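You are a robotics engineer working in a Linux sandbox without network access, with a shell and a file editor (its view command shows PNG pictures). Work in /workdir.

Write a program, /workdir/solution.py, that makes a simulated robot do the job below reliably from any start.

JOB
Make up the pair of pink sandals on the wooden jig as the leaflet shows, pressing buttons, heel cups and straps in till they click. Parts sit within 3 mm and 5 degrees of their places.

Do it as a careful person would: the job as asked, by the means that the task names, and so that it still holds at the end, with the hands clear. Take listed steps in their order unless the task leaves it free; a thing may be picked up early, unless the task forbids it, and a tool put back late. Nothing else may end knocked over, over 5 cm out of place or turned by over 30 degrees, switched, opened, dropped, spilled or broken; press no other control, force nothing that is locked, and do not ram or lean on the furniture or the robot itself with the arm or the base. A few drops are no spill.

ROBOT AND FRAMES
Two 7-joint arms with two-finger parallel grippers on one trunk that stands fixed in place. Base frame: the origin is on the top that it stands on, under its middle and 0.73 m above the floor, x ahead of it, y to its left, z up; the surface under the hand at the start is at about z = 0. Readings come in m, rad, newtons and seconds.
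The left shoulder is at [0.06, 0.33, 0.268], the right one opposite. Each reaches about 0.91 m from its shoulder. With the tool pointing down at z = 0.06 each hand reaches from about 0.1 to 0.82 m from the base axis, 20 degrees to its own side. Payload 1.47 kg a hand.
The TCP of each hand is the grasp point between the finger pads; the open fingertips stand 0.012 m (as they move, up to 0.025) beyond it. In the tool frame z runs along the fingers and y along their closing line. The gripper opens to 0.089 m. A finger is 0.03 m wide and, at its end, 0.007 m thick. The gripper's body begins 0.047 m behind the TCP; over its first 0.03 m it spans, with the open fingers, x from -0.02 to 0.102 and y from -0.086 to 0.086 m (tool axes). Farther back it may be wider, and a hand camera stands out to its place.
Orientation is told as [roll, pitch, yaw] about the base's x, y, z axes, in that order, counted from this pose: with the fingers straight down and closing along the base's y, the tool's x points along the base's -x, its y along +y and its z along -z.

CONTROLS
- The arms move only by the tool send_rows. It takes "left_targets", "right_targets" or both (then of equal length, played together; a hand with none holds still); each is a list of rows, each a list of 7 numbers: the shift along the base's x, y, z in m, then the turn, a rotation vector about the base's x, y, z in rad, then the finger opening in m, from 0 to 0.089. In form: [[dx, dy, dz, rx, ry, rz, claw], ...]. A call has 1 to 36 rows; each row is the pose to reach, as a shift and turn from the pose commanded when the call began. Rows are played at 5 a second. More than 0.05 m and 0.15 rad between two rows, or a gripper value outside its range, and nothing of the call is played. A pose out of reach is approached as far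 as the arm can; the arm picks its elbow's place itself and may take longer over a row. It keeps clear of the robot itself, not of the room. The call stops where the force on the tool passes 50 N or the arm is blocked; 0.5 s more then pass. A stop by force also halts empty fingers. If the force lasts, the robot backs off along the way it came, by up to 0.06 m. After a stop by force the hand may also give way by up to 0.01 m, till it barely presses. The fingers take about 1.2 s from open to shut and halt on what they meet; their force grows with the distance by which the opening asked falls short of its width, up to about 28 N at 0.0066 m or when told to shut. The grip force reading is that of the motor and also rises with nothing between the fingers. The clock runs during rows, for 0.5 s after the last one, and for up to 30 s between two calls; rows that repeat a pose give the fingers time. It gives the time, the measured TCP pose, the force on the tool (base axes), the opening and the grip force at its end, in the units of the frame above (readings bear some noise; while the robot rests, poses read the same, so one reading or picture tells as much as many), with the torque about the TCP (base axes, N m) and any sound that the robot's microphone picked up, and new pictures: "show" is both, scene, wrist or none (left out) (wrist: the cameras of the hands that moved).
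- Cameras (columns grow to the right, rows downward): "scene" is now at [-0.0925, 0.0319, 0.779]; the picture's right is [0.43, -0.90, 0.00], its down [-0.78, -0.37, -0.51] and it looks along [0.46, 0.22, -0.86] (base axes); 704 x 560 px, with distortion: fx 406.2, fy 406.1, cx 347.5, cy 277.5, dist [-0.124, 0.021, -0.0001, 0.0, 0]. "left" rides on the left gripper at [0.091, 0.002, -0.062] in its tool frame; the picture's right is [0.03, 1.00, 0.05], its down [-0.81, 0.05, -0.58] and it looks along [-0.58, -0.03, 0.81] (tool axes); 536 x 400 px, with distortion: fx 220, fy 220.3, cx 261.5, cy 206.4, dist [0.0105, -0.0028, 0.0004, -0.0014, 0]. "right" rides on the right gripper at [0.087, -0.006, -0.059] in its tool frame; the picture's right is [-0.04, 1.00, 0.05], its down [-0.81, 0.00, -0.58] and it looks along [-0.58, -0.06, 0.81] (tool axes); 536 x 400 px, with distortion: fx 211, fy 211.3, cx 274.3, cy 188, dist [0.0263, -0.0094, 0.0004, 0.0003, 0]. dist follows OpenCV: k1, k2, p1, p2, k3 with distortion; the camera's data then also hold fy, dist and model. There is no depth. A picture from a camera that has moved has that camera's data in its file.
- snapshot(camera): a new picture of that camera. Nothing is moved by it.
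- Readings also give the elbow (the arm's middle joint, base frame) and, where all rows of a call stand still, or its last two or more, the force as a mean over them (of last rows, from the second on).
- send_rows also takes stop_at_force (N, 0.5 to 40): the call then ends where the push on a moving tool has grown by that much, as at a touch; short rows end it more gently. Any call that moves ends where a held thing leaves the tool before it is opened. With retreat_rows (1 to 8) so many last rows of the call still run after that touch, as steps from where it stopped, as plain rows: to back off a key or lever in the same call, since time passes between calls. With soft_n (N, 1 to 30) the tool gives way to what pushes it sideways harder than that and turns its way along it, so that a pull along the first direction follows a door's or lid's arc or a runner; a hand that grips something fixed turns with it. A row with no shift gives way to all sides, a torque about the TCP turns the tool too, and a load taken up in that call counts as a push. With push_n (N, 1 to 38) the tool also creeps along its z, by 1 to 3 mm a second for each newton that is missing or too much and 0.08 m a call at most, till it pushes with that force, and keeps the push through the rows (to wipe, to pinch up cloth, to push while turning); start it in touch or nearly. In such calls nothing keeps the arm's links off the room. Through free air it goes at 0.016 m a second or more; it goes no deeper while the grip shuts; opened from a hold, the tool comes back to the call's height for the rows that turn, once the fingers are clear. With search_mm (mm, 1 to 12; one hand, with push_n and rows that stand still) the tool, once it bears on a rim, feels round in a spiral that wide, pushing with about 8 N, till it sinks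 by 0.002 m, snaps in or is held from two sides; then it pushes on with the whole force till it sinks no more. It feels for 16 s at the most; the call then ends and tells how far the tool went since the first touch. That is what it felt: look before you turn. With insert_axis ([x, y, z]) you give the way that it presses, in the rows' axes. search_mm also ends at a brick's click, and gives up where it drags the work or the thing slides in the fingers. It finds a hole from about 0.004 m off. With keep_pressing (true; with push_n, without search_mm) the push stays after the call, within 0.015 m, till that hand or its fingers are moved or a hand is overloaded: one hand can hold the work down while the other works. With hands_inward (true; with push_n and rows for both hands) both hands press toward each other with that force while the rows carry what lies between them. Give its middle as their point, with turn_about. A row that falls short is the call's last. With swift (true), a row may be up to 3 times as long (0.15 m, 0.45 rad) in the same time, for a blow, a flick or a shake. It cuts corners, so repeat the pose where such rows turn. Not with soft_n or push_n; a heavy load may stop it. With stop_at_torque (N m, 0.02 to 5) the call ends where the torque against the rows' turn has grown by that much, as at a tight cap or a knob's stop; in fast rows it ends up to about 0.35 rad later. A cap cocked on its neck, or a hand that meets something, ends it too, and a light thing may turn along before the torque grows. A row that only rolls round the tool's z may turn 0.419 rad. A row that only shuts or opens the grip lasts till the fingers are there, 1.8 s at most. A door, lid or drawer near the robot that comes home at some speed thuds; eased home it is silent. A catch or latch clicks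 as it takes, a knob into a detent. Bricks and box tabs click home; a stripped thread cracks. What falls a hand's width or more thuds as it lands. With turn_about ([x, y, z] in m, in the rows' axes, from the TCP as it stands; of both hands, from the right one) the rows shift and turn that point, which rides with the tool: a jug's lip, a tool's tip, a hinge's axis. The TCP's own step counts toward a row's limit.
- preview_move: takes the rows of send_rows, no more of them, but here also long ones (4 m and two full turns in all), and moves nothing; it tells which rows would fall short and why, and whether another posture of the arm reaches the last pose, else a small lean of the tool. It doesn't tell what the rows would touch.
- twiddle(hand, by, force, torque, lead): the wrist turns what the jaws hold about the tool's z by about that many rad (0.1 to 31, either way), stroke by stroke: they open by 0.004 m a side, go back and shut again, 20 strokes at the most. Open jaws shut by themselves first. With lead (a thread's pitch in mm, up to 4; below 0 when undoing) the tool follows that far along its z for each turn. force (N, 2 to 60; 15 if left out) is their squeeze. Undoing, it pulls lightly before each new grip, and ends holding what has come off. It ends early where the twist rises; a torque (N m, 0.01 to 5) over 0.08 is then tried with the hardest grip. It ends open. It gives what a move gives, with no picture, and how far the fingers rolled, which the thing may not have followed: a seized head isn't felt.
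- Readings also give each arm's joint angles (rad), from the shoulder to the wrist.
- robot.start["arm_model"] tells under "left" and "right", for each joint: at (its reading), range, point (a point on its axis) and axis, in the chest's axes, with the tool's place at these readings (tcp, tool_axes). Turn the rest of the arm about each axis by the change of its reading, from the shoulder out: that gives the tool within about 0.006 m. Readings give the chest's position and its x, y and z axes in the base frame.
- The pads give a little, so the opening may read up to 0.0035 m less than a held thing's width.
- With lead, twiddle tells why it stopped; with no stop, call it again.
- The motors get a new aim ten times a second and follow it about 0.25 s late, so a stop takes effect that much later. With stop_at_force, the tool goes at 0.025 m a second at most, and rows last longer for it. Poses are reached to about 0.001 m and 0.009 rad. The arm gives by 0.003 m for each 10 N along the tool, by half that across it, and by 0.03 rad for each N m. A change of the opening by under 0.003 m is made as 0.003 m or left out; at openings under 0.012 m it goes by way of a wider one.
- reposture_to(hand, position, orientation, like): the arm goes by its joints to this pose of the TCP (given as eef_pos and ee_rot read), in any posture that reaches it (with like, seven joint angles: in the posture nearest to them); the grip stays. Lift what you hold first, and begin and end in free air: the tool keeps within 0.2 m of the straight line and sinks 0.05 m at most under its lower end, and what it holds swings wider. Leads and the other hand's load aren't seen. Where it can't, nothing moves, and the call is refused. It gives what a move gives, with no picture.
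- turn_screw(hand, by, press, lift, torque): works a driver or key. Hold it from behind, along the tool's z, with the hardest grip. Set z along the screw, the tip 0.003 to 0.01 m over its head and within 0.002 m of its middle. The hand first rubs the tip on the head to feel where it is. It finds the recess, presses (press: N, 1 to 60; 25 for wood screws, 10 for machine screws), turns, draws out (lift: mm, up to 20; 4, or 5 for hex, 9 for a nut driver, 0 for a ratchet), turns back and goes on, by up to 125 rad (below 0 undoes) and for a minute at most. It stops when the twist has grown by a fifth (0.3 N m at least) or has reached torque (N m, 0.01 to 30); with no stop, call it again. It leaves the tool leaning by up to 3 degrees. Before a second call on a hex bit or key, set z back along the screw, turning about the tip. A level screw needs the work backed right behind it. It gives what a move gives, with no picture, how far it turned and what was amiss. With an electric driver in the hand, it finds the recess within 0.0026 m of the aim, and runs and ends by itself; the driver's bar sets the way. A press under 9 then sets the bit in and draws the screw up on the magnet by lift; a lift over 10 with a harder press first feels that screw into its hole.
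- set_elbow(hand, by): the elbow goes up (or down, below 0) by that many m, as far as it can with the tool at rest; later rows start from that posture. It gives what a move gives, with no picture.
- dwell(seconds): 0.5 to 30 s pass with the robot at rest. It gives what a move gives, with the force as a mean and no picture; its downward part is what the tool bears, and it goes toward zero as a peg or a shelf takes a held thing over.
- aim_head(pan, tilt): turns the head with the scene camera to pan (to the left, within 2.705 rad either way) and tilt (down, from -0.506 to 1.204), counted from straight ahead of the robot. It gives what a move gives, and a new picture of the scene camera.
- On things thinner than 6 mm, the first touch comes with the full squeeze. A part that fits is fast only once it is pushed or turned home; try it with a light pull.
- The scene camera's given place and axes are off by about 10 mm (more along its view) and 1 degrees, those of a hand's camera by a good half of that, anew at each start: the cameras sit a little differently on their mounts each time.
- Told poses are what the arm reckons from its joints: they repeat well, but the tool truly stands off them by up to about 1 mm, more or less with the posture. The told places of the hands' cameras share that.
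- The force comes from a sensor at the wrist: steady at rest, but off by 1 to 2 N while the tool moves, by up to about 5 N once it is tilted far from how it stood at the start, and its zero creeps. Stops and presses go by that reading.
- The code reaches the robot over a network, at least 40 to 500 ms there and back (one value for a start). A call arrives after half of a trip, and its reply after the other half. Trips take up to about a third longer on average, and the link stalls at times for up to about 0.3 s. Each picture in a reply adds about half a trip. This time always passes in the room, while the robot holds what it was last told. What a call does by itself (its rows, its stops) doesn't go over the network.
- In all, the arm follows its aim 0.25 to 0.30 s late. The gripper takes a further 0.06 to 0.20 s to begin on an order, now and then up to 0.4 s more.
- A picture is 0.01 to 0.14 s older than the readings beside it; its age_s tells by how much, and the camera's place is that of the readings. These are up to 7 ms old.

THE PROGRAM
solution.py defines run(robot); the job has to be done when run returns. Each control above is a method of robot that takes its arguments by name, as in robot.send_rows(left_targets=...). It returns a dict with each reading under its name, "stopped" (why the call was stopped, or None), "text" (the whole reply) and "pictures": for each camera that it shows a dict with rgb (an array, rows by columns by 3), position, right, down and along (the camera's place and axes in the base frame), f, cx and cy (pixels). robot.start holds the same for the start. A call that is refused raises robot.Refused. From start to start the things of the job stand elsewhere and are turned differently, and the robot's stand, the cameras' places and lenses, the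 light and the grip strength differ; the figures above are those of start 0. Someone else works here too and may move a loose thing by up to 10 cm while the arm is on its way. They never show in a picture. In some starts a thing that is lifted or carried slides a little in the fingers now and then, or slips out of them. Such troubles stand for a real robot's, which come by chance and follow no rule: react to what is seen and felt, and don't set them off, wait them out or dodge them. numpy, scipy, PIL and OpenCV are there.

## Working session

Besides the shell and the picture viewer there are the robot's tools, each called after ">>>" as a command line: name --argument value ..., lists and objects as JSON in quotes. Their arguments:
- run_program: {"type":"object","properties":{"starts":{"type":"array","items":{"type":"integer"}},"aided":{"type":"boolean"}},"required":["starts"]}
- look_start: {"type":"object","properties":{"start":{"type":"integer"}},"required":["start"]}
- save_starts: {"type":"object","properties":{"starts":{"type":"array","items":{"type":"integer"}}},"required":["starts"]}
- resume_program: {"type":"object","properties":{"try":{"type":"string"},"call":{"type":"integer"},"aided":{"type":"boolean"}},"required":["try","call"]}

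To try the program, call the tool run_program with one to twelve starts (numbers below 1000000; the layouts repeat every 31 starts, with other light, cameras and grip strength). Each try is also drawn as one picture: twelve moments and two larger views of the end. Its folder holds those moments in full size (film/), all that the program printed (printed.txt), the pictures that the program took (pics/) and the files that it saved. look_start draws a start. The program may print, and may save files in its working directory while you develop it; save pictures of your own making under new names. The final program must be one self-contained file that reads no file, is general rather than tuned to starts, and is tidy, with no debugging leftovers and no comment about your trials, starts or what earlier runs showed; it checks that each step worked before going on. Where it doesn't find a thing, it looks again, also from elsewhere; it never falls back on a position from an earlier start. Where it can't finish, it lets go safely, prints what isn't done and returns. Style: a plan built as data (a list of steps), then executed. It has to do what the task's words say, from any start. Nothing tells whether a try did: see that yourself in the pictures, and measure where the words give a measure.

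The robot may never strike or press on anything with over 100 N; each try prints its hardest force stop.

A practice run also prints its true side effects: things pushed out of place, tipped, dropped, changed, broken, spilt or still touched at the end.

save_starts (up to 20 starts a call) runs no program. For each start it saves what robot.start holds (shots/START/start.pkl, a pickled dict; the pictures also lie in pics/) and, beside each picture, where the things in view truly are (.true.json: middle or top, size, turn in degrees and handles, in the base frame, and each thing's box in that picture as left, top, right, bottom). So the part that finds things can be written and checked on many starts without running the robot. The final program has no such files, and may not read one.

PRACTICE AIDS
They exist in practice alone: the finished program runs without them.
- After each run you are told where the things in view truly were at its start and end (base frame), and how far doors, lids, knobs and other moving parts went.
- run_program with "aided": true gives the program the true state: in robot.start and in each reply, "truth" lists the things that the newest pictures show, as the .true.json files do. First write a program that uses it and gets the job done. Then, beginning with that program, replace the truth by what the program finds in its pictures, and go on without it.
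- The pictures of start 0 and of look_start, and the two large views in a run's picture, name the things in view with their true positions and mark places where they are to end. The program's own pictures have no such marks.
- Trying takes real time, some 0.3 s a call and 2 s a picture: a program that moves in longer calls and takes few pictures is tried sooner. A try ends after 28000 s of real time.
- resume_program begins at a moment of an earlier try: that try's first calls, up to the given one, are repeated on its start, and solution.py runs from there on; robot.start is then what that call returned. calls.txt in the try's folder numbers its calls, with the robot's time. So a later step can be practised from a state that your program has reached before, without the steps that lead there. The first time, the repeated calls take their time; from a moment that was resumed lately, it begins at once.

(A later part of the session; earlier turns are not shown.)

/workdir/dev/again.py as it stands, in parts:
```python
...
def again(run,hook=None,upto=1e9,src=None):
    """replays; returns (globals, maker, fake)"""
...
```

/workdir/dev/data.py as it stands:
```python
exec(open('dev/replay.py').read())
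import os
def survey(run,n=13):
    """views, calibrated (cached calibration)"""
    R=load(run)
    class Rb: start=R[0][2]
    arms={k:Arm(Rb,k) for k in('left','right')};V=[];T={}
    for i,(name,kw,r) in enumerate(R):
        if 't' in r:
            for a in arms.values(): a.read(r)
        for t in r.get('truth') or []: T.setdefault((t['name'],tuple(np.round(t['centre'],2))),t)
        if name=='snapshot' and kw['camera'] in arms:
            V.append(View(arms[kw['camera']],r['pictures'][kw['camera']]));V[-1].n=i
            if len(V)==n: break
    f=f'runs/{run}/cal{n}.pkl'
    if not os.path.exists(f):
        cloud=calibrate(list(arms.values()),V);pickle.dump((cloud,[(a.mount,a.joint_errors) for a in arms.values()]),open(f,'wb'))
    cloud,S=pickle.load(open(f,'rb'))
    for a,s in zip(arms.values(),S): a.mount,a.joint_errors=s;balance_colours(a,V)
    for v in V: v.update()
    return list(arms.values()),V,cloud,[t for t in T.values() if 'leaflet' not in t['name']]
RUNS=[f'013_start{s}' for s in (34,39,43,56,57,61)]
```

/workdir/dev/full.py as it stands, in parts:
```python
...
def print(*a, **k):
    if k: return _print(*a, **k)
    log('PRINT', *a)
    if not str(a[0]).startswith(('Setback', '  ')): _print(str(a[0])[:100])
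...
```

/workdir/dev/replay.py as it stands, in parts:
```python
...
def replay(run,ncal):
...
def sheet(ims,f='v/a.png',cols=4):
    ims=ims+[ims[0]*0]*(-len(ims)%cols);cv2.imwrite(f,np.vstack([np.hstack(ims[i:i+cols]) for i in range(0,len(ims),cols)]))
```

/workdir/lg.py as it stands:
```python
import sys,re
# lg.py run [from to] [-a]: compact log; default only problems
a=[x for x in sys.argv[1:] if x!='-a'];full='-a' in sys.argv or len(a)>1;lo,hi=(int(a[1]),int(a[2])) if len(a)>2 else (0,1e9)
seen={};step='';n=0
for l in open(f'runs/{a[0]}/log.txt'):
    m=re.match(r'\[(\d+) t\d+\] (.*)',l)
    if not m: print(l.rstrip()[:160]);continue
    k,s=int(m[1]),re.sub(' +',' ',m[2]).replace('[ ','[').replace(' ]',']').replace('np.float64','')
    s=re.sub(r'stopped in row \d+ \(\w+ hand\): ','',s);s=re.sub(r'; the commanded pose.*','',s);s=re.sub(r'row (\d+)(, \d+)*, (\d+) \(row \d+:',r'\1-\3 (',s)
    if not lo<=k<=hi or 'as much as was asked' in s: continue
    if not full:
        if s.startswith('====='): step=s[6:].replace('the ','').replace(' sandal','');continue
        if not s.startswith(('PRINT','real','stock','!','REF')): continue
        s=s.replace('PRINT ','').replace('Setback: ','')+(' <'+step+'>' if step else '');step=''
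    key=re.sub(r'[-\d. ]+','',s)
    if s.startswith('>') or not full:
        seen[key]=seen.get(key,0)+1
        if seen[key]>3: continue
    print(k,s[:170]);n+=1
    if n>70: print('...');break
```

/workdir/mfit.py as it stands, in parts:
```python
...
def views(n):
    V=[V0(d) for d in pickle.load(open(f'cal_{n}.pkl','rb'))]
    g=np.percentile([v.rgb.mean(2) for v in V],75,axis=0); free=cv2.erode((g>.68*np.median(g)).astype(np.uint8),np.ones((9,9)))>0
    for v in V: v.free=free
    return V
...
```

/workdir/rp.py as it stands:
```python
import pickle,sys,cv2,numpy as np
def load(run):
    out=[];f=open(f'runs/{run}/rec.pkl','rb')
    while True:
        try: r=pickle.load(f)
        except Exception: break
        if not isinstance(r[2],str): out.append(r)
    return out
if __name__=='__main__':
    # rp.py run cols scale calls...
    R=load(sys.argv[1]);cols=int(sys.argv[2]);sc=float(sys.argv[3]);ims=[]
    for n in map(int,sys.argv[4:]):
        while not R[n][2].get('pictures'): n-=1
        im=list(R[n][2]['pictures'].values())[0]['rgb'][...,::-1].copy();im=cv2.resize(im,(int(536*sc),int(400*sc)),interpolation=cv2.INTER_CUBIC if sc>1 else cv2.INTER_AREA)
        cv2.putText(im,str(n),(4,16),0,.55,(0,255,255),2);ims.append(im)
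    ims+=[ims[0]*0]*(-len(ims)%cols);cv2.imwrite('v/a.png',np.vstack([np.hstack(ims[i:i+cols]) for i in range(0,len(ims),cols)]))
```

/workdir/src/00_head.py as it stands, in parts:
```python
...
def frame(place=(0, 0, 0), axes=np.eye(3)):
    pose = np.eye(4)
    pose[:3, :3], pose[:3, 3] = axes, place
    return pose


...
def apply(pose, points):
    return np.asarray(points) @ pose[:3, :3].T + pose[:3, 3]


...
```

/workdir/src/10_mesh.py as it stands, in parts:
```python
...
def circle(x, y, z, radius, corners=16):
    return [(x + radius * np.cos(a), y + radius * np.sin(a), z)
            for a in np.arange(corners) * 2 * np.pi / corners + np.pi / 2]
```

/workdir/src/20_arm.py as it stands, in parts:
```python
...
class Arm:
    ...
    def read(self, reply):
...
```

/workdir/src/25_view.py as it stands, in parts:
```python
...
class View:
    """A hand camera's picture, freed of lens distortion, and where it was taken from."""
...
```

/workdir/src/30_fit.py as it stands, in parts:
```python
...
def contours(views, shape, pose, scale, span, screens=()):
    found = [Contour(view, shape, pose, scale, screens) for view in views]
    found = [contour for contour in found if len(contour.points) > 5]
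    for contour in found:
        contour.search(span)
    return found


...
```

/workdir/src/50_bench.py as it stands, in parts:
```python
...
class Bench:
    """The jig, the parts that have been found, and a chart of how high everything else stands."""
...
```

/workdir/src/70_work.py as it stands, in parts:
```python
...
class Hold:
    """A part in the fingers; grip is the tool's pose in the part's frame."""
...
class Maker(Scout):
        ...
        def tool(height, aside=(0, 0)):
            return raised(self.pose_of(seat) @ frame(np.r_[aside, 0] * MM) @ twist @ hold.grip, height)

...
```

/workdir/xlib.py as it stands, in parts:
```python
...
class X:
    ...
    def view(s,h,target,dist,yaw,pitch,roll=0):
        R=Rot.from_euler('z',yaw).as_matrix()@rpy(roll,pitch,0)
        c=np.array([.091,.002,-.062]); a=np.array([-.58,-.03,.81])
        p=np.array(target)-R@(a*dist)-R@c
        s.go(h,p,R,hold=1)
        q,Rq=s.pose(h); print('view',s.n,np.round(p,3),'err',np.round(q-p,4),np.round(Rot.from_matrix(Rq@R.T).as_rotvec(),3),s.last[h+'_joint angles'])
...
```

```bash
cd /workdir && python lg.py 017_start56 618 680 | cut -c1-160; echo; python lg.py 017_start43 604 650 | cut -c1-160
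```

```text
618 press [0.14 -0.13 -0.03] [-1. 0.5 15.7]
619  > heard: snap
619 press [0.54 -1.23 -2.33] [1.5 -3.9 14.5]
620 ===== place the heel cup of the right sandal
620 transfer heel cup right False 2.64 [0.58 -0.31 0.01] [0.2 0.02 -0.] 0.011 14.0 15.0
625 confirm heel cup 0.758 192 [-0.3 0.64 0.12 3.98 -2.96 13.28] vs truth [-0. 0.66 0.83] 0
629 down [1.11 0.39 16. 5.52 -4.28 -0.72] [0.1 0.1 0.6]
629 PRINT Setback: the fingers met something beside the heel cup
631 ===== place the heel cup of the right sandal
631 transfer heel cup right False 3.144 [0.58 -0.31 0.01] [0.2 0.02 -0.] 0.011 29.656 30.0
634 confirm heel cup 0.786 201 [-1.19 -1.09 0.15 6.64 -0.7 22.25] vs truth [0.81 -0.51 0.98] 0
638 down [0.86 -0.12 10.79 2.39 0.7 -0.39] [-0.3 0. 0.2]
638 PRINT Setback: the fingers met something beside the heel cup
640 ===== place the heel cup of the right sandal
640 transfer heel cup right False 3.744 [0.58 -0.31 0.01] [0.2 0.02 -0.] 0.011 14.637 15.0
643 confirm heel cup 0.761 191 [-1.77 2.92 0.04 1.01 1.89 13.2] vs truth [1.06 0.4 1.01] 0
647 down [0.27 0.07 0.48 -1.39 -0.57 -1.07] [-0.2 0. 0.2]
649 grip 10.595 14.0 [-0.3 0.1 0.1]
649 PRINT Setback: the fingers didn't close on the heel cup
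651 ===== place the heel cup of the right sandal
651 transfer heel cup right False 3.944 [0.58 -0.31 0.01] [0.2 0.02 -0.] 0.011 0.474 0.026
654 confirm heel cup 0.732 154 [-0.33 0.76 0.15 2.57 0.3 -53.95] vs truth [-0.28 0.11 1.16] 0
658 down [0.26 -0.71 -0.17 -0.38 -2.33 -1.31] [0.4 0.2 0.2]
660 grip 10.595 12.0 [0.4 0.2 0.3]
663 held heel cup 0.818 0.838 [0.28 0.19 0.24 -3.52 -1.93 13.88]
666 held heel cup 0.757 0.816 [0.24 0.09 0.21 -3.33 -1.64 5.26]
668 set -2.0 [0.05 -0.04 0.5 -1.4 3.28 6.09] [0.1 0.3 0.4]
672 confirm heel cup 0.853 144 [0.01 -0.12 0.1 -4.43 -3.06 3.72] vs truth [0.23 0.36 0.55] 0
672 transfer heel cup left True 1.026 [0.2 0.02 0.01] [0.32 -0.05 0.03] 0.042 0.308 0.317
677 confirm heel cup 0.625 193 [0.52 -0.28 0.2 -3.24 -4.03 -1.4] vs truth [0.7 0.12 0.76] 0

604  > the held thing left the tool
605 ===== place the heel cup of the right sandal
605 transfer heel cup right False 2.722 [0.57 -0.18 0.01] [0.18 0.05 -0.] 0.011 14.54 15.0
608 confirm heel cup 0.769 162 [0.4 -0.47 0.01 4.05 -0.65 0.21] vs truth [-0.89 -0.76 1.14] 0
612 down [0.21 0.51 0.67 -2.93 -0.36 2.9] [0.8 0.8 0.5]
614 grip 11.074 14.5 [0.8 0.7 0.7]
614 PRINT Setback: the fingers didn't close on the heel cup
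616 ===== place the heel cup of the right sandal
616 transfer heel cup right False 3.303 [0.57 -0.18 0.01] [0.26 -0.15 -0.] 0.011 29.762 30.0
619 confirm heel cup 0.83 176 [-0.01 -0.74 -0.29 1.87 1.14 -52.45] vs truth [-0.85 -0.51 0.85] 0
623 down [0.49 0.38 10.73 -0.75 -3.47 -3.6] [1.2 0.8 0.1]
623 PRINT Setback: the fingers met something beside the heel cup
625 ===== place the heel cup of the right sandal
625 transfer heel cup right False 3.372 [0.57 -0.19 0.01] [0.34 -0.15 -0.] 0.044 15.072 15.0
628 confirm heel cup 0.888 173 [2.82 -0.52 0.08 2.7 -1.96 5.86] vs truth [-0.06 0.93 0.94] 0
632 down [0.03 0.19 0.31 5.37 -1.91 1.18] [0.8 0.7 0.5]
634 grip 43.909 43.5 [1. 0.7 0.9]
637 held heel cup 0.692 0.766 [-0.24 0.74 0.4 1.1 0.03 0.54]
640 held heel cup 0.719 0.775 [-0.27 0.77 0.44 -0.54 0.01 1.06]
642 set -2.0 [0.44 -0.24 -0.18 -3.16 -4.31 -1.47] [0.9 0.6 1.]
646 confirm heel cup 0.851 180 [0.16 -0.26 0.06 1.36 0.97 0.48] vs truth [0.19 0.21 0.84] 0
646 transfer heel cup left True 1.022 [0.34 -0.15 0.01] [0.32 -0. 0.04] 0.044 0.096 0.234
```

```bash
cd /workdir && cat t9.py t10.py t8.py; ls -la *.pkl v | head -30; python - <<'E'
from rp import load
R=load('017_start56')
print(R[430][2]['truth'][:3])
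print(R[440][2]['text'])
E
```

```text
exec(open('dev/again.py').read())
import copy,io,contextlib
D=[]
for name in sys.argv[2:]:
    def hook(F):
        m=Hold.measure
        def m2(self,view):
            if not hasattr(self,'g0'): self.g0=self.grip
            v=dict(view.__dict__,arm=None)
            D.append(dict(run=name,n=F.n,view=v,kind=self.part.kind,side=self.part.side,scale=self.part.scale,g0=self.g0,opening=self.arm.opening,width=self.width,truth=F.truth))
            return m(self,view)
        Hold.measure=m2
    with contextlib.redirect_stdout(io.StringIO()): mk,F=again(name,hook,170 if '56' in name else 915)
    print(name,F.n,len(D))
pickle.dump(D,open(sys.argv[1],'wb'))
exec(open('dev/replay.py').read())
for f in sys.argv[1:]:
  for d in pickle.load(open(f,'rb')):
    v=View.__new__(View);v.__dict__=d['view'];sh=SHAPES[d['kind'],d['side']];spin=.02*(d['kind']!='button')
    sc=d['scale']*np.r_[1,d['opening']/d['width'] if d['kind'] in SQUASHY and d['width']>.02 else 1,1];P=v.tool@inv(d['g0']);A=v.tool[:3,:3]
    t=Fit([v],sh,P,sc,(.0003,.001,.00015,.01,.002,spin,0),axes=A)
    F=[Fit([v],sh,v.tool@frame(np.array(s)*MM)@inv(d['g0']),sc,(.003,.001,.001,.02,.05,spin,0),axes=A) for s in ((0,0,0),(6,0,0),(-6,0,0),(0,0,5),(12,0,0),(-12,0,0))]
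    b=max(F,key=lambda f:f.score);px=np.median(norm(v.project(apply(b.pose,sh.skin*sc))-v.project(apply(t.pose,sh.skin*sc)),axis=1))
    if d["kind"] in UPPERS or b.score-t.score>.06: print(d['n'],d['kind'][:4],'%.2f %.2f %.1fpx'%(t.score,b.score,px),(gap(inv(v.tool)@t.pose,inv(d['g0']))*1000)[[0,2,4]].round(1),end=' | ')
exec(open('dev/data.py').read())
def seat(b,p,side):
    at={'outsole':(0,0,0),'midsole':(0,0,8.3),'footbed':(0,0,21.1),'button':(*DOWELS[1],29.9),'heel cup':(*DOWELS[0],29.9)}.get(p.kind) or (*STRAPS[p.kind]['at'],29.9)
    return b.jig.pose@frame(np.array((at[0],(at[1]+SANDAL_OFFSET)*side,at[2]+14))*MM*b.scale)
def lean(T): return round(np.arccos(-T[2,2].clip(-1,1))/DEG)
ims=[]
for run in sys.argv[1:] or RUNS:
    arms,V,cloud,T=survey(run);t=time.time();b=Bench(find_jig(V,*WORK_AREA,cloud),[]);b.take_stock(V,*WORK_AREA);b.chart(V,cloud,arms)
    print(run,'%.0fs'%(time.time()-t),dict(b.missing),[(p.kind,round(p.score,2)) for p in b.parts if not any(p.kind in k['name'] and norm(k['centre']-p.middle)<.006 for k in T)])
    r=Relief(b);im=cv2.applyColorMap((np.sqrt(r.levels[NEAR]/.3)*255).clip(0,255).astype(np.uint8),cv2.COLORMAP_JET)
    for s in r.free_spots(.04,arms,9): cv2.circle(im,b.grid.cells(s)[::-1],3,(255,255,255),-1)
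    ims.append(im[::-1,::-1][40:400,130:670])
    for kind in SOLES+('button',)+UPPERS:
        for k,p in enumerate(sorted([p for p in b.parts if p.kind==kind],key=lambda p:-p.middle[1])):
            S=seat(b,p,p.side or (1,-1)[k%2]);print(' |',kind[:3],end='');t=time.time()
            if kind=='button' and k>1: S=S@frame((-.0764*b.scale,0,0))
            for n in range(5):
                m=Planner(b,arms,p,[]).transfer(S)
                if m is None: print(' NONE',p.middle,end='');break
                print(' %s%d>%d%s %.1f'%(m.arm.name[0],lean(m.pose@m.grip),lean(m.target@m.grip),'*'*int(m.width<.021),m.cost),end='');p.pose=m.target
                if m.final: break
            p.pose=S
            if time.time()-t>2: print(' (%.0fs)'%(time.time()-t),end='')
    print()
sheet(ims,cols=2)
v:
total 383260
drwxr-xr-x 2 agent agent      4096 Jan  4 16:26 .
drwxr-xr-x 9 agent agent      4096 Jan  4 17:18 ..
-rw-r--r-- 1 agent agent    324284 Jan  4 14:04 a.jpg
-rw-r--r-- 1 agent agent   2001029 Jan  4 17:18 a.png
-rw-r--r-- 1 agent agent         0 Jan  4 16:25 held.pkl
-rw-r--r-- 1 agent agent 342471753 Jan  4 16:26 held1.pkl
-rw-r--r-- 1 agent agent  45062230 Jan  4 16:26 held2.pkl
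-rw-r--r-- 1 agent agent    747537 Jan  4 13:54 sc0.jpg
-rw-r--r-- 1 agent agent    734695 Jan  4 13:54 sc1.jpg
-rw-r--r-- 1 agent agent    732005 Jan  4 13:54 sc2.jpg
-rw-r--r-- 1 agent agent    355757 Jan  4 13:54 sc3.jpg
[{'name': 'left black outsole', 'centre': [0.393, 0.048, 0.021], 'size': [0.162, 0.066, 0.034], 'yaw': -7.0, 'tilt': 0, 'foot_top_z': [0.004, 0.038]}, {'name': 'left cork midsole', 'centre': [0.393, 0.048, 0.019], 'size': [0.162, 0.066, 0.012], 'yaw': -7.0, 'tilt': 0, 'foot_top_z': [0.013, 0.025]}, {'name': 'left cream footbed', 'centre': [0.393, 0.048, 0.029], 'size': [0.162, 0.066, 0.008], 'yaw': -7.0, 'tilt': 0, 'foot_top_z': [0.025, 0.033]}]
t: 722.9
left_eef_pos: [0.3986, -0.0781, 0.0655]
left_ee_rot: [-0.003, 0.07, 2.03]
left_ft_force: [0.0, -0.4, 0.6]
left_wrist_torque: [0.07, -0.02, 0.0]
left_width: 0.0212
left_gripper_force: 27.3
left_joint angles: [-0.089, 0.714, 1.059, 2.005, -0.834, 0.85, 0.314]
left_elbow: [0.2741, 0.3031, 0.4728]
right_eef_pos: [0.3154, -0.5844, 0.3205]
right_ee_rot: [0.0, 0.002, 1.208]
right_ft_force: [-0.1, -0.1, 0.2]
right_wrist_torque: [0.02, -0.02, 0.0]
right_width: 0.0
right_gripper_force: 21.7
right_joint angles: [-1.429, -0.478, 0.511, 2.164, 0.229, 1.403, 0.929]
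right_elbow: [0.072, -0.233, 0.5491]
left joints allow a turn about the tool's z of: [3.491, -4.014]
chest position: [-0.0001, -0.0, 0.2679]
chest axes: [[1.0, 0.0, 0.0], [0.0, 1.0, 0.0], [0.0, 0.0, 1.0]]
head pan, tilt: [0.019, 1.079]
stopped in row 3 (left hand): the force on the tool changed by as much as was asked; the commanded pose now lies on the row's line, as far along as the tool gotls: cannot access '*.pkl': No such file or directory
```

```bash
cd /workdir && cat > t12.py <<'E'
exec(open('dev/replay.py').read())
for run in sys.argv[1:]:
    R=load(run);last=None;st=None;pushed=False;out=[]
    for n,(name,kw,r) in enumerate(R):
        if 't' in r:
            st=r
            if 'stop_at_force' in kw and r['stopped']: pushed=True
            if last and abs(r[last[0]+'_width']-last[3])>.003: last=None
        if name=='snapshot':
            a=kw['camera'];T=frame(st[a+'_eef_pos'],Rotation.from_euler('xyz',st[a+'_ee_rot']).as_matrix()@DOWN)
            K=[k for k in r.get('truth') or [] if norm(k['centre']-T[:3,3])<.06 and abs(apply(inv(T),k['centre'])[2])<.035 and 'jig' not in k['name']]
            if not K or st[a+'_width']>.08: last=None;continue
            k=min(K,key=lambda k:norm(k['centre']-T[:3,3]));c=apply(inv(T),k['centre'])*1000
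            if last and last[1]==k['name'] and norm(c-last[2])>2: print(run[9:],n,k['name'],'tool',(c-last[2]).round(1),'world',(T[:3,:3]@(c-last[2])).round(1),'pushed' if pushed else '',last[4],k['tilt'])
            last=(a,k['name'],c,st[a+'_width'],k['tilt']);pushed=False
E
OMP_NUM_THREADS=1 python t12.py 014_start34 014_start56 016_start34 016_start56 017_start{27,34,39,43,56,61} 009_start89 010_start89 011_start58 008_start58 007_start27
```

```text
34 306 right cream footbed tool [2.1 0.8 1.4] world [ 2.1 -0.8 -1.3]  1 2
34 712 pink buckle strap tool [-9.3  0.4  3.4] world [ 4.3  8.2 -3.5]  90 99
34 766 pink buckle strap tool [-1.4 -1.4  0.8] world [ 0.5  1.9 -0.8]  90 93Traceback (most recent call last):
  File "/workdir/t12.py", line 3, in <module>
    R=load(run);last=None;st=None;pushed=False;out=[]
  File "/workdir/rp.py", line 3, in load
    out=[];f=open(f'runs/{run}/rec.pkl','rb')
             ~~~~^^^^^^^^^^^^^^^^^^^^^^^^^^^^
FileNotFoundError: [Errno 2] No such file or directory: 'runs/016_start34/rec.pkl'
```

```bash
cd /workdir && OMP_NUM_THREADS=1 python t12.py 017_start{27,34,39,43,56,61} 009_start89 010_start89 011_start58 008_start58 007_start27
```

```text
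34 158 right black outsole tool [-2.5  0.1  1.6] world [-0.1  2.5 -1.6]  1 0
34 293 right black outsole tool [1.8 0.5 2.4] world [ 2.1 -0.4 -2.2]  7 3
39 272 right cream footbed tool [-0.5  0.3 -3.8] world [-0.5 -0.1  3.8] pushed 0 1
43 236 left cream footbed tool [-0.9  1.5 -1.3] world [-0.4 -1.5  1.5]  0 1
43 384 teal cushion button tool [-1.5 -2.9 -0.4] world [ 3.1 -1.   0.4]  0 1
43 417 teal cushion button tool [-2.8  0.1  0.1] world [ 2.8 -0.3 -0.1]  0 0
43 663 pink heel cup tool [-3.   1.1  0.8] world [ 2.9  1.3 -0.8]  0 0
43 703 pink buckle strap tool [-1.6 -1.3  0. ] world [ 0.7 -1.9 -0. ]  90 90
56 268 left cream footbed tool [ 0.6 -0.1 -2.3] world [-0.6 -0.   2.3] pushed 0 2
61 291 left cream footbed tool [ 0.5 -0.1 -2.8] world [0.5 0.  2.8] pushed 0 3
61 296 left cream footbed tool [-0.3  0.1 -6.3] world [-0.5 -0.   6.3] pushed 3 2
61 303 left cream footbed tool [-0.4 -0.9 -3. ] world [-0.   0.9  3. ] pushed 2 1
89 54 left black outsole tool [-3.3  0.6 -3.9] world [-3.5 -0.1  3.8]  30 8
27 97 left cream footbed tool [ -0.5  -0.3 -12.5] world [-0.5  0.4 12.5]  0 0
27 125 teal cushion button tool [-1.1  0.3 -6.3] world [-1.2 -0.1  6.3]  0 0
27 145 teal cushion button tool [ -3.5   0.6 -13.7] world [-3.6  0.1 13.7]  0 0
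27 173 pink heel cup tool [-0.6  0.6 -2.5] world [-0.7 -0.5  2.5]  1 1
```

```bash
cd /workdir && cat dev/probe.py; grep -l search_mm dev/*.py runs/*/solution.py; cat > t9.py <<'E'
exec(open('dev/again.py').read())
import copy,io,contextlib
# collects in-hand views + seat data
name,upto=sys.argv[1],int(sys.argv[2]);D=[]
def slim(view): return dict(raw=view.raw,gains=view.arm.gains,free=view.free,lens=view.lens,pose=view.pose,tool=view.tool,eye=view.eye)
def hook(F):
    m=Hold.measure;c=Bench.confirm
    def m2(self,view):
        if not hasattr(self,'g0'): self.g0=self.grip
        d=dict(what='held',n=F.n,view=slim(view),kind=self.part.kind,side=self.part.side,scale=self.part.scale,g0=self.g0,opening=self.arm.opening,width=self.width,truth=F.truth,arm=self.arm.name);D.append(d)
        try: m(self,view)
        finally: d['grip']=self.grip
    def c2(self,views,part,*a):
        d=dict(what='confirm',n=F.n,view=slim(views[0]),kind=part.kind,side=part.side,scale=part.scale,before=part.pose,truth=F.truth,others=[(p.kind,p.side,p.pose) for p in self.parts if p is not part and norm(p.middle-part.middle)<.15]);D.append(d)
        r=c(self,views,part,*a);d['pose']=part.pose;return r
    Hold.measure=m2;Bench.confirm=c2
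with contextlib.redirect_stdout(io.StringIO()): mk,F=again(name,hook,upto)
print(name,F.n,len(D));pickle.dump(D,open(f'runs/{name}/held.pkl','wb'))
E
rm v/held*.pkl; export OMP_NUM_THREADS=1; (python t9.py 017_start56 973; python t9.py 017_start39 783;  python t9.py 017_start61 304) & (python t9.py 017_start34 1022; python t9.py 017_start43 800); wait
```

```text
import numpy as np
np.set_printoptions(suppress=True,precision=1,linewidth=200)
def run(robot):
    s=robot.start;h='left' if s['left_eef_pos'][2]<.2 else 'right';p0=np.array(s[h+'_eef_pos']);w=CLAW;cur=np.zeros(3)
    def mv(to):
        nonlocal cur
        d=(np.array(to)-cur)/1000;cur=np.array(to,float);return robot.send_rows(**{h+'_targets':[[*d,0,0,0,w]]*2})
    for o in [(0,0),(0,.8),(0,-.8),(.8,0),(-.8,0),(0,1.6),(0,-1.6),(1.6,0),(-1.6,0),(0,0)]:
        f0=np.array(mv((*o,0))[h+'_ft_force']);F=[]
        for z in np.arange(1.5,10,1.):
            r=mv((*o,-z));f=r[h+'_ft_force']-f0;F.append(round(f[2]))
            if f[2]>5:break
        print(o,(r[h+'_eef_pos']-p0)*1000,f,np.array(r[h+'_wrist_torque'])*100,F);mv((*o,0))
dev/mech.py
dev/mech2.py
runs/009_start89/solution.py
runs/010_start89/solution.py
runs/011_start58/solution.py
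017_start56 973 150
017_start34 1022 147
017_start39 783 128
017_start43 800 129
017_start61 304 42
```

```bash
cd /workdir && grep -n search_mm dev/mech*.py | cut -c1-260; grep -h -i "felt\|spiral\|search\|since the first" runs/0{09,10,11}*/log.txt | cut -c1-300 | head; for r in 56 34 39 43 61; do grep -h "seated\|\] in \|! in" runs/017_start$r/log.txt | sed 's/ t[0-9]*\]//; s/  */ /g' | awk -v r=$r '{printf "%s %s\n", r, $0}' | grep -A1 "sole\|footbed" | grep -v "^--" | cut -c1-90; done
```

```text
dev/mech.py:62:            if gap(arm.pose@H,goal)[2]>.004: arm.move(push_n=10, search_mm=3); log('search', gap(arm.pose@H,goal)*1000, arm.force)
dev/mech2.py:52:            if gap(arm.pose@H,goal)[2]>.004: arm.move(push_n=10, search_mm=3); log('search', gap(arm.pose@H,goal)*1000, arm.force)
[114 t163]   > the left tool went since the first touch: [-0.0073, 0.0036, -0.0194] | stopped in row 1 (left hand): it sank and bears again, or is held from two sides; the commanded pose is now the measured one
[114 t163] search [-10.79   2.91 -11.93 -16.74 140.72 -88.55] [-1.2  0.1  3.5]
[146 t210]   > the left tool went since the first touch: [-0.0016, -0.0019, -0.0044] | stopped in row 1 (left hand): it sank and bears again, or is held from two sides; the commanded pose is now the measured one
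[146 t210] search [-0.32 -2.37  1.62 -4.8   0.58 -8.98] [-0.6  0.1  4.5]
[178 t260]   > the left tool went since the first touch: [-0.0003, 0.0003, -0.0068] | stopped in row 1 (left hand): it sank and bears again, or is held from two sides; the commanded pose is now the measured one
[178 t260] search [ 0.33  0.79 -2.48  7.32 -0.74 -6.87] [-0.2 -0.1  0.7]
[105 t145]   > the left tool went since the first touch: [-0.0031, -0.0036, 0.0022] | stopped in row 1 (left hand): it sank and bears again, or is held from two sides; the commanded pose is now the measured one
[105 t145] search [ -1.73  -3.54   5.57   9.21 -23.86   7.08] [0.7 1.6 0.7]
[199 t284]   > the left tool went since the first touch: [-0.0011, -0.003, -0.0081] | stopped in row 1 (left hand): it sank and bears again, or is held from two sides; the commanded pose is now the measured one
[199 t284] search [ -0.18  -2.86  -3.07  16.48 -14.63  41.73] [-0.5  0.4  1. ]
56 [122 in outsole -1.0 [-0.44 -0.39 0.14 -2.47 -1.4 -5.31] [-0.4 -0.8 1.3]
56 [126 seated 1.722 [-0.74 -0.98 0.71 -2.36 -0.7 -3.73]
56 [148 in outsole -1.0 [ 0.14 0.25 0.28 -5.1 -1.83 -0.08] [-1.4 1. 3.3]
56 [152 seated 1.329 [-0.68 0.72 0.59 -5.14 -1.44 -1.1 ]
56 [174 in midsole -1.0 [ 0.11 -0.12 0.26 -1.87 -4.49 2.57] [-0.9 0.1 1.6]
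56 [178 seated 1.235 [ 0.78 0.38 0.45 -1.62 -2.55 2.69]
56 [220 in midsole -1.0 [ 0.46 -0.33 0.4 -2.95 -0.58 4.57] [-0.3 0. 0.1]
56 [224 seated 1.291 [ 0.54 -0.79 0.6 -3.02 -1.04 3.05]
56 [266 ! in footbed -1.0 [ 0.17 -0.06 12.5 -2.35 -1.72 0.1 ] [-0.3 -0.4 -0.2]
56 [273 in footbed -0.661 [-0.48 -0.08 0.03 2.9 2.85 -4.63] [-1.6 0.6 3.3]
56 [277 seated 2.204 [-0.52 -0.1 1.47 2.94 4.31 10.45]
56 [299 in footbed -1.0 [-0.26 0.22 -0.23 2.46 -3.58 4.59] [-0.7 0.9 3.2]
56 [303 seated 1.621 [-0.06 0.67 1.08 3.16 -0.11 -6.26]
34 [139 in outsole -1.0 [ 0.09 -0.09 0.39 -2.84 -4.14 -0.52] [-1. -0.2 4.2]
34 [143 seated 2.08 [-1.14 -0.74 1.2 -3.53 -2.22 -2.34]
34 [297 in outsole 0.127 [ 0.5 -0.27 2.26 1.37 -3.43 -0.4 ] [-0.3 -0.1 0.6]
34 [301 seated 1.091 [ 0.03 -0.09 0.78 0.62 -3.52 0.89]
34 [320 in midsole -1.0 [ 0.17 0.49 -0.94 0.32 2.76 -0.41] [ 0.3 0.2 -0.1]
34 [324 seated 1.012 [-0.34 0.14 0.53 0.32 4.49 4.08]
34 [343 in midsole -1.0 [-0.3 0.41 -0.47 -1.16 -0.1 -2.2 ] [-0.3 -0.1 1.2]
34 [347 seated 1.111 [-0.69 0.01 -0.02 -1.45 1.84 -7.97]
34 [367 in footbed -1.0 [ 0.46 0.2 0.18 6.28 1.58 -4.84] [-0.9 -0.7 3. ]
34 [371 seated 1.289 [0.13 0.03 1.03 6.22 0.33 6.37]
34 [393 in footbed -1.0 [ 0.03 -0.28 -0.58 -1.29 -4.36 0.57] [0.6 0.1 0.7]
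34 [397 seated 1.293 [-0.23 -0.41 0.65 -1.67 -1.25 -7.15]
39 [128 in outsole -1.0 [ 0.16 -0.17 0.14 -5.38 1.45 -3.31] [-2.1 -0.5 2.8]
39 [132 seated 1.296 [ 0.18 -0.64 0.57 -4.78 1.03 -5.79]
39 [151 in outsole -1.0 [ 0.32 0.12 0.4 -4.2 -1.24 0.05] [-0.8 0.2 2.6]
39 [155 seated 1.166 [ 0.37 0.42 0.58 -4.37 -1.07 3.15]
39 [177 in midsole -1.0 [-0.01 -0.08 -0.54 3.9 -1.2 -1.77] [-0.8 -0.2 2.3]
39 [181 seated 0.708 [ 0.01 -0.08 0.52 4.13 -0.54 1.95]
39 [202 ! in midsole -1.0 [-0.23 -0.56 26.46 -1.72 0.64 2.44] [-0.1 -0.5 0.1]
39 [209 ! in midsole -1.0 [ 0.24 -0.14 26.66 -1.76 1.76 -0.84] [-0.1 -0.3 -0.4]
39 [213 ! in midsole -1.0 [ 1.03 -0.19 26.83 -4.03 -1.82 -1.24] [-0.2 -0.3 0. ]
39 [220 in midsole -1.0 [ 0.33 0.3 -0.01 -3.54 3.51 1.96] [-0.8 -1.9 2.5]
39 [224 seated 1.143 [ 0.04 0.18 0.07 -3.19 4.27 -9.08]
39 [244 in footbed -1.0 [ 0.49 -0.14 -0.02 -1.17 -1.98 -1.05] [-1.4 -1.6 3.2]
39 [248 seated 1.518 [ 0.3 -0.04 0.96 -0.93 -1.54 10.21]
39 [270 ! in footbed -1.0 [ 1.23 -0.17 12.47 2.42 -3.38 0.76] [-0.3 -0.1 -0.2]
39 [274 in footbed 1.422 [-0.37 -0.38 2.04 -3.65 -2.86 1.63] [-1.2 -0.2 2.4]
39 [278 seated 1.327 [-0.61 -0.46 0.91 -3.06 -2.26 5.08]
43 [118 in outsole -1.0 [ 0.41 -0.44 0.14 -2.15 0.74 -2.22] [ 0.4 -0.7 1.3]
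43 [122 seated 1.04 [-0.58 -0.15 0.66 -1.78 1.15 -3.33]
43 [146 in outsole -1.0 [-0.31 -0.13 0.13 1.34 -0.33 -0.64] [-1.4 1.1 2.3]
43 [150 seated 1.517 [-1.17 0.13 0.84 0.9 0.28 1.83]
43 [192 in midsole -1.0 [ 0.5 -0.24 -0.26 -0.93 0.37 1.6 ] [0.1 0.2 0.7]
43 [196 seated 0.817 [-0.48 0.09 -0.18 -0.91 1.32 5.27]
43 [217 in midsole -1.0 [ 0.64 0.08 -0.57 2.16 0.93 -1.7 ] [-0.7 0.5 0.7]
43 [221 seated 0.651 [ 0.4 0.09 0.1 2.04 2.05 -3.57]
43 [262 in footbed -1.0 [-0.13 -0.68 -0.3 0.52 3.18 -1.36] [-0.5 0.1 -0.1]
43 [266 seated 0.768 [ 0.13 -0.01 0.13 0.88 2.74 7.48]
43 [306 in footbed -1.0 [ 0.09 -0.32 0.03 0.86 -2.27 1.02] [-1.6 1.5 3.2]
43 [310 seated 1.123 [ 0.23 -0.08 0.54 0.57 -0.95 -9.18]
61 [162 in outsole -1.0 [-0.33 -0.14 0.4 2.35 0.08 -2.18] [-1.3 -0.3 3.6]
61 [166 seated 1.033 [ 0.05 -0.14 0.64 1.8 -0.76 -7. ]
61 [208 in outsole -1.0 [ 0.51 0.38 0.59 -1.38 -1.06 2.05] [-1.4 -2.6 4.5]
61 [212 seated 1.421 [-0.11 0.85 0.92 -1.95 0.74 2.6 ]
61 [233 ! in midsole -1.0 [ 0.45 -0.19 27.17 1.49 1.89 0.51] [-0.2 -0.2 -0.8]
61 [240 in midsole -1.0 [-0.23 0.47 0.72 -0.35 -0.25 3.46] [-0.6 -0.4 0.3]
61 [244 seated 1.469 [0.35 1.23 0.1 0. 0.8 2.03]
61 [263 in midsole -1.0 [ 0.52 -0.73 0.13 2.3 -0.56 1.91] [-0.2 -1.2 0.9]
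61 [267 seated 1.019 [ 0.4 -0.64 0.06 2.64 0.5 -2.9 ]
61 [289 ! in footbed -1.0 [ 0.41 -0.05 12.2 2.78 -2.51 -0.87] [-0.1 -0.4 -0.7]
61 [294 ! in footbed 1.812 [-1.17 1.29 8.52 6.18 -0.01 2.14] [-1.1 -0.4 0.3]
61 [301 ! in footbed 1.535 [ 1.13 -0.1 8.61 3.34 -1.72 1.51] [-0.4 -0.4 -0.9]
```

```bash
cd /workdir && cat > dev/held.py <<'E'
exec(open('dev/replay.py').read())
def note(*a,**k): pass
def records(*runs):
    for run in runs or [f'017_start{s}' for s in (56,34,39,43,61)]:
        for d in pickle.load(open(f'runs/{run}/held.pkl','rb')):
            v=View.__new__(View);v.__dict__=d['view'];v.rgb=cv2.GaussianBlur(v.raw*v.gains,(0,0),.6);v.steepness=v.free.astype(np.float32);d['v']=v;d['run']=run;d['shape']=SHAPES[d['kind'],d['side']];d['sc']=d['scale']
            if d['what']=='held':
                d['pose']=v.tool@inv(d['grip'])
                if d['kind'] in SQUASHY: d['sc']=d['scale']*(1-(1-d['opening']/d['width'])*d['g0'][:3,1]**2)
            yield d
def draw(v,items,k=2,box=None):
    im=cv2.resize(v.raw[...,::-1].copy(),None,fx=k,fy=k,interpolation=cv2.INTER_CUBIC)
    for (shape,pose,sc),col in zip(items,[(0,255,0),(0,0,255),(255,0,0)]):
        for q in contours([v],shape,pose,sc,2):
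            for p in q.pixels: cv2.circle(im,tuple(np.round(((p+.5)*k-.5)*8).astype(int)),7,col,-1,cv2.LINE_AA,3)
    return im if box is None else im[int(box[1]*k):int(box[3]*k),int(box[0]*k):int(box[2]*k)]
E
OMP_NUM_THREADS=1 python - <<'E'
exec(open('dev/held.py').read())
ims=[]
for run,lo,hi in (('017_start61',280,288),('017_start39',194,201)):
    D=[d for d in records(run) if lo<=d['n']<=hi]
    for n in sorted({d['n'] for d in D})[-2:]:
        E=[d for d in D if d['n']==n];print(run,n,[(d['what'],d['kind']) for d in E])
        B=[d for d in D if d['what']=='confirm'][-1]
        ims.append(draw(E[0]['v'],[(d['shape'],d['pose'],d['sc']) for d in (E[0],B)],2,(90,90,480,400)))
sheet(ims,cols=2)
E
```

```text
017_start61 282 [('held', 'footbed'), ('confirm', 'midsole')]
017_start61 284 [('held', 'footbed')]
017_start39 196 [('held', 'midsole'), ('confirm', 'outsole')]
017_start39 198 [('held', 'midsole')]
```

View /workdir/v/a.png

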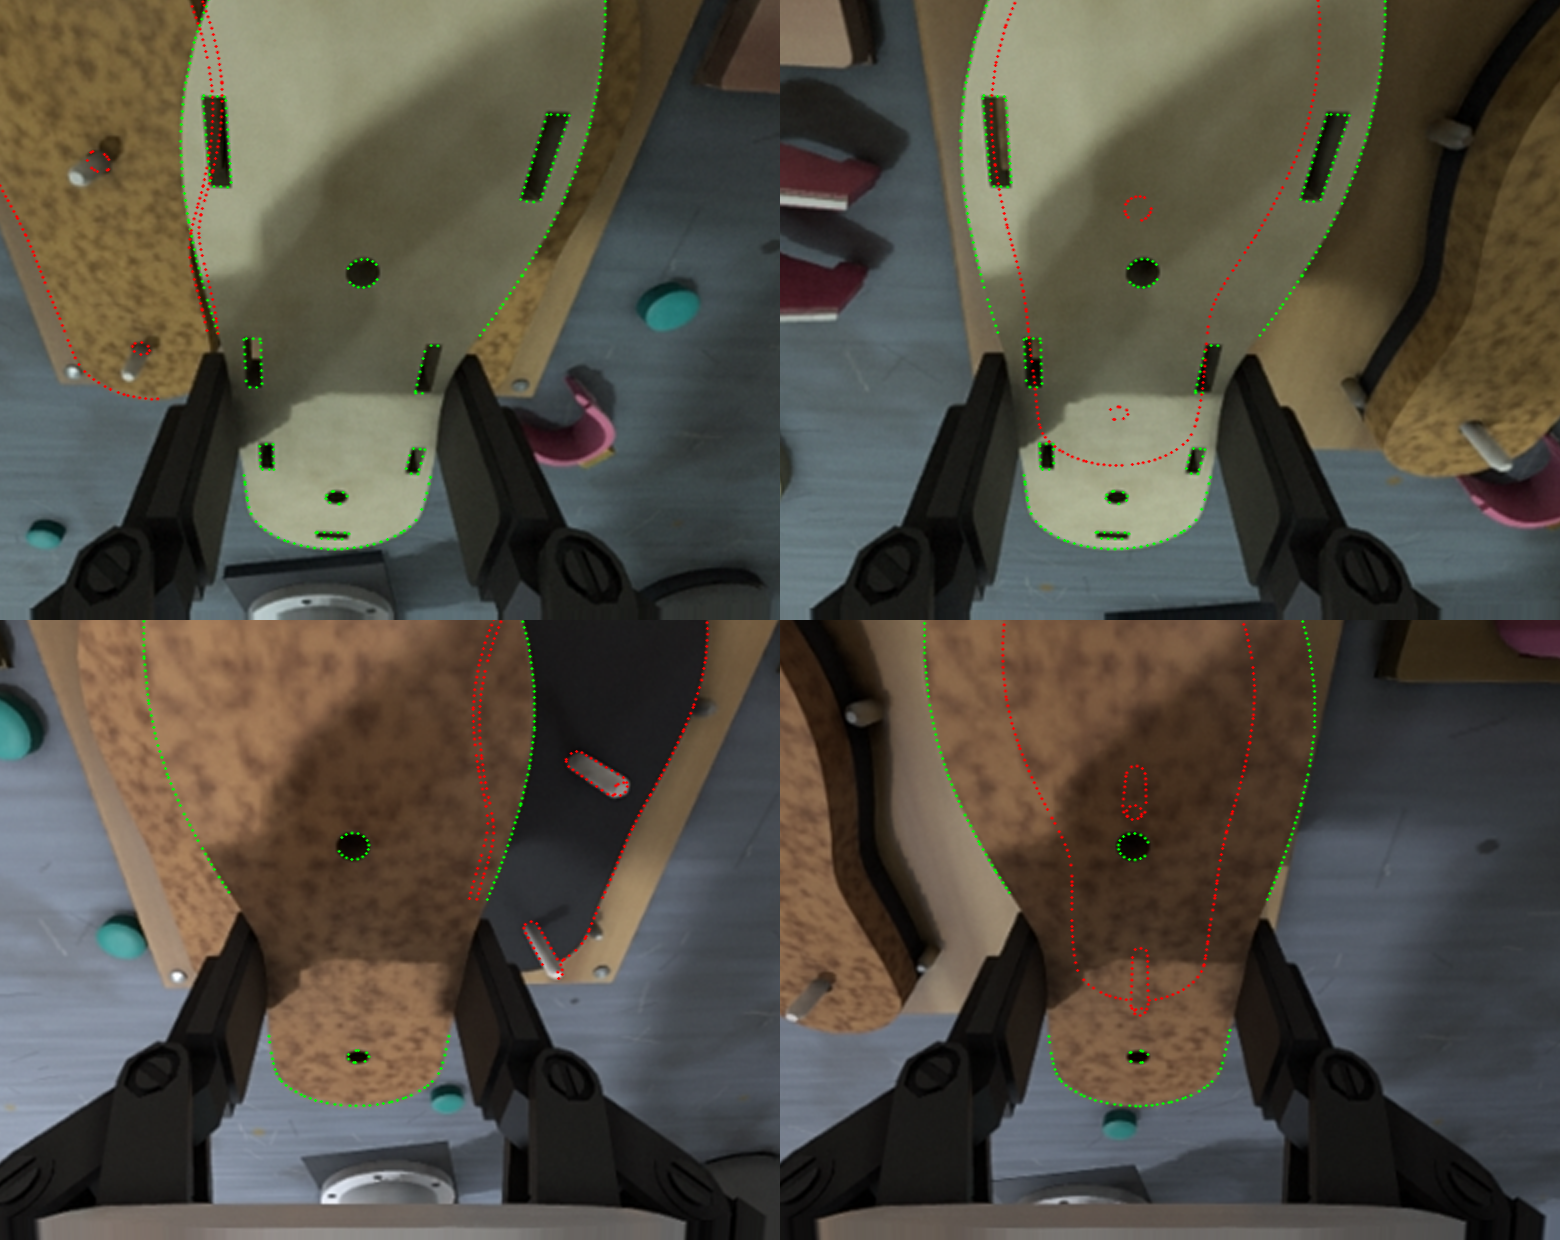

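```bash
cd /workdir && cat > t13.py <<'E'
exec(open('dev/held.py').read())
from collections import defaultdict
B=defaultdict(lambda:defaultdict(list))
for d in records():
    v=d['v'];P=v.tool@inv(d['g0']) if d['what']=='held' else d['before']
    if d['kind']=='jig' or abs(P[2,2])<.9: continue
    sp=.04*(d['kind']!='button');scr=[apply(p,SHAPES[k,s].points*d['scale'])[SHAPES[k,s].faces] for k,s,p in d.get('others',[])]
    f=Fit([v],d['shape'],P,d['sc'],(.004,.004,.004,.002,.002,sp,0),screens=scr)
    if f.score<.55: continue
    m=d['shape'].middle*d['sc'];dz=(apply(f.pose,m)-apply(P,m))[2]
    B[d['kind'],d['what']+('J' if d['what']=='confirm' and any(k=='outsole' and norm(p[:2,3]-P[:2,3])<.07 for k,s,p in d['others']) else '')][d['run'][-2:]].append(100*dz/(v.eye-apply(P,m))[2])
for k in sorted(B): print('%-24s'%' '.join(k),' '.join('%s:%5.1f±%.1f'%(r,np.median(x),np.std(x)) for r,x in B[k].items()))
E
OMP_NUM_THREADS=1 python t13.py
```

```text
buckle strap confirm     56:  0.1±0.7 34:  0.6±0.4 39:  0.3±0.2 43:  0.2±0.1
buckle strap confirmJ    56: -0.1±0.4 34: -0.3±0.1 39: -0.3±0.5 43:  0.6±0.0
buckle strap held        56: -1.0±1.1 34: -0.2±1.3 39: -0.4±0.5 43: -0.6±9.0
button confirm           56: -0.9±0.3 34: -0.7±0.5 39: -0.4±0.1 43: -0.5±0.7
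button confirmJ          56: -2.2±0.3 34: -1.9±0.4 39: -2.0±0.5 43: -1.4±0.2
button held              56: -0.4±1.2 34:  0.1±1.1 39:  0.1±0.3 43: -0.2±1.6
flower strap confirm     56:  1.0±0.3 34:  0.7±0.5 39:  0.4±0.0
flower strap confirmJ    56:  0.3±0.4 34: -0.0±0.1 39: -0.2±0.4
flower strap held        56:  2.0±0.0 39:  0.2±0.3
footbed confirm          56:  0.1±0.4 34:  0.2±0.1 39:  0.2±0.0 43: -0.1±0.4 61: -0.0±0.0
footbed confirmJ         56: -0.1±0.5 34:  0.1±0.4 39: -0.1±0.4 43:  0.2±0.3
footbed held             56:  0.2±0.8 34: -0.7±0.1 39: -0.6±1.7 43:  0.0±0.5 61:  0.1±0.0
heel cup confirm         56:  0.3±0.4 34: -0.2±0.3 39:  0.2±0.1 43:  0.1±0.3
heel cup confirmJ        56:  0.1±0.7 34: -0.8±0.1 39: -0.0±0.5 43:  0.1±0.2
heel cup held            56: -0.8±2.0 34: -0.2±0.3 39: -0.1±0.9 43:  0.2±1.3
midsole confirm          56:  0.1±0.4 34:  0.3±0.1 39: -0.0±0.1 43: -0.4±0.6 61: -0.2±0.0
midsole confirmJ         56:  0.1±0.1 34:  0.2±0.5 39:  0.2±0.3 43:  0.1±0.5 61: -0.1±0.3
midsole held             56: -0.0±0.2 34: -0.3±0.1 39: -0.3±0.6 43: -0.2±0.3 61: -0.5±0.2
outsole confirm          56: -0.0±0.3 34: -0.2±0.7 39:  0.1±0.4 43:  0.6±0.2 61:  0.0±0.4
outsole held             56:  0.0±0.2 34: -1.3±0.1 39: -0.6±0.5 43: -0.1±0.1 61: -0.3±0.7
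```

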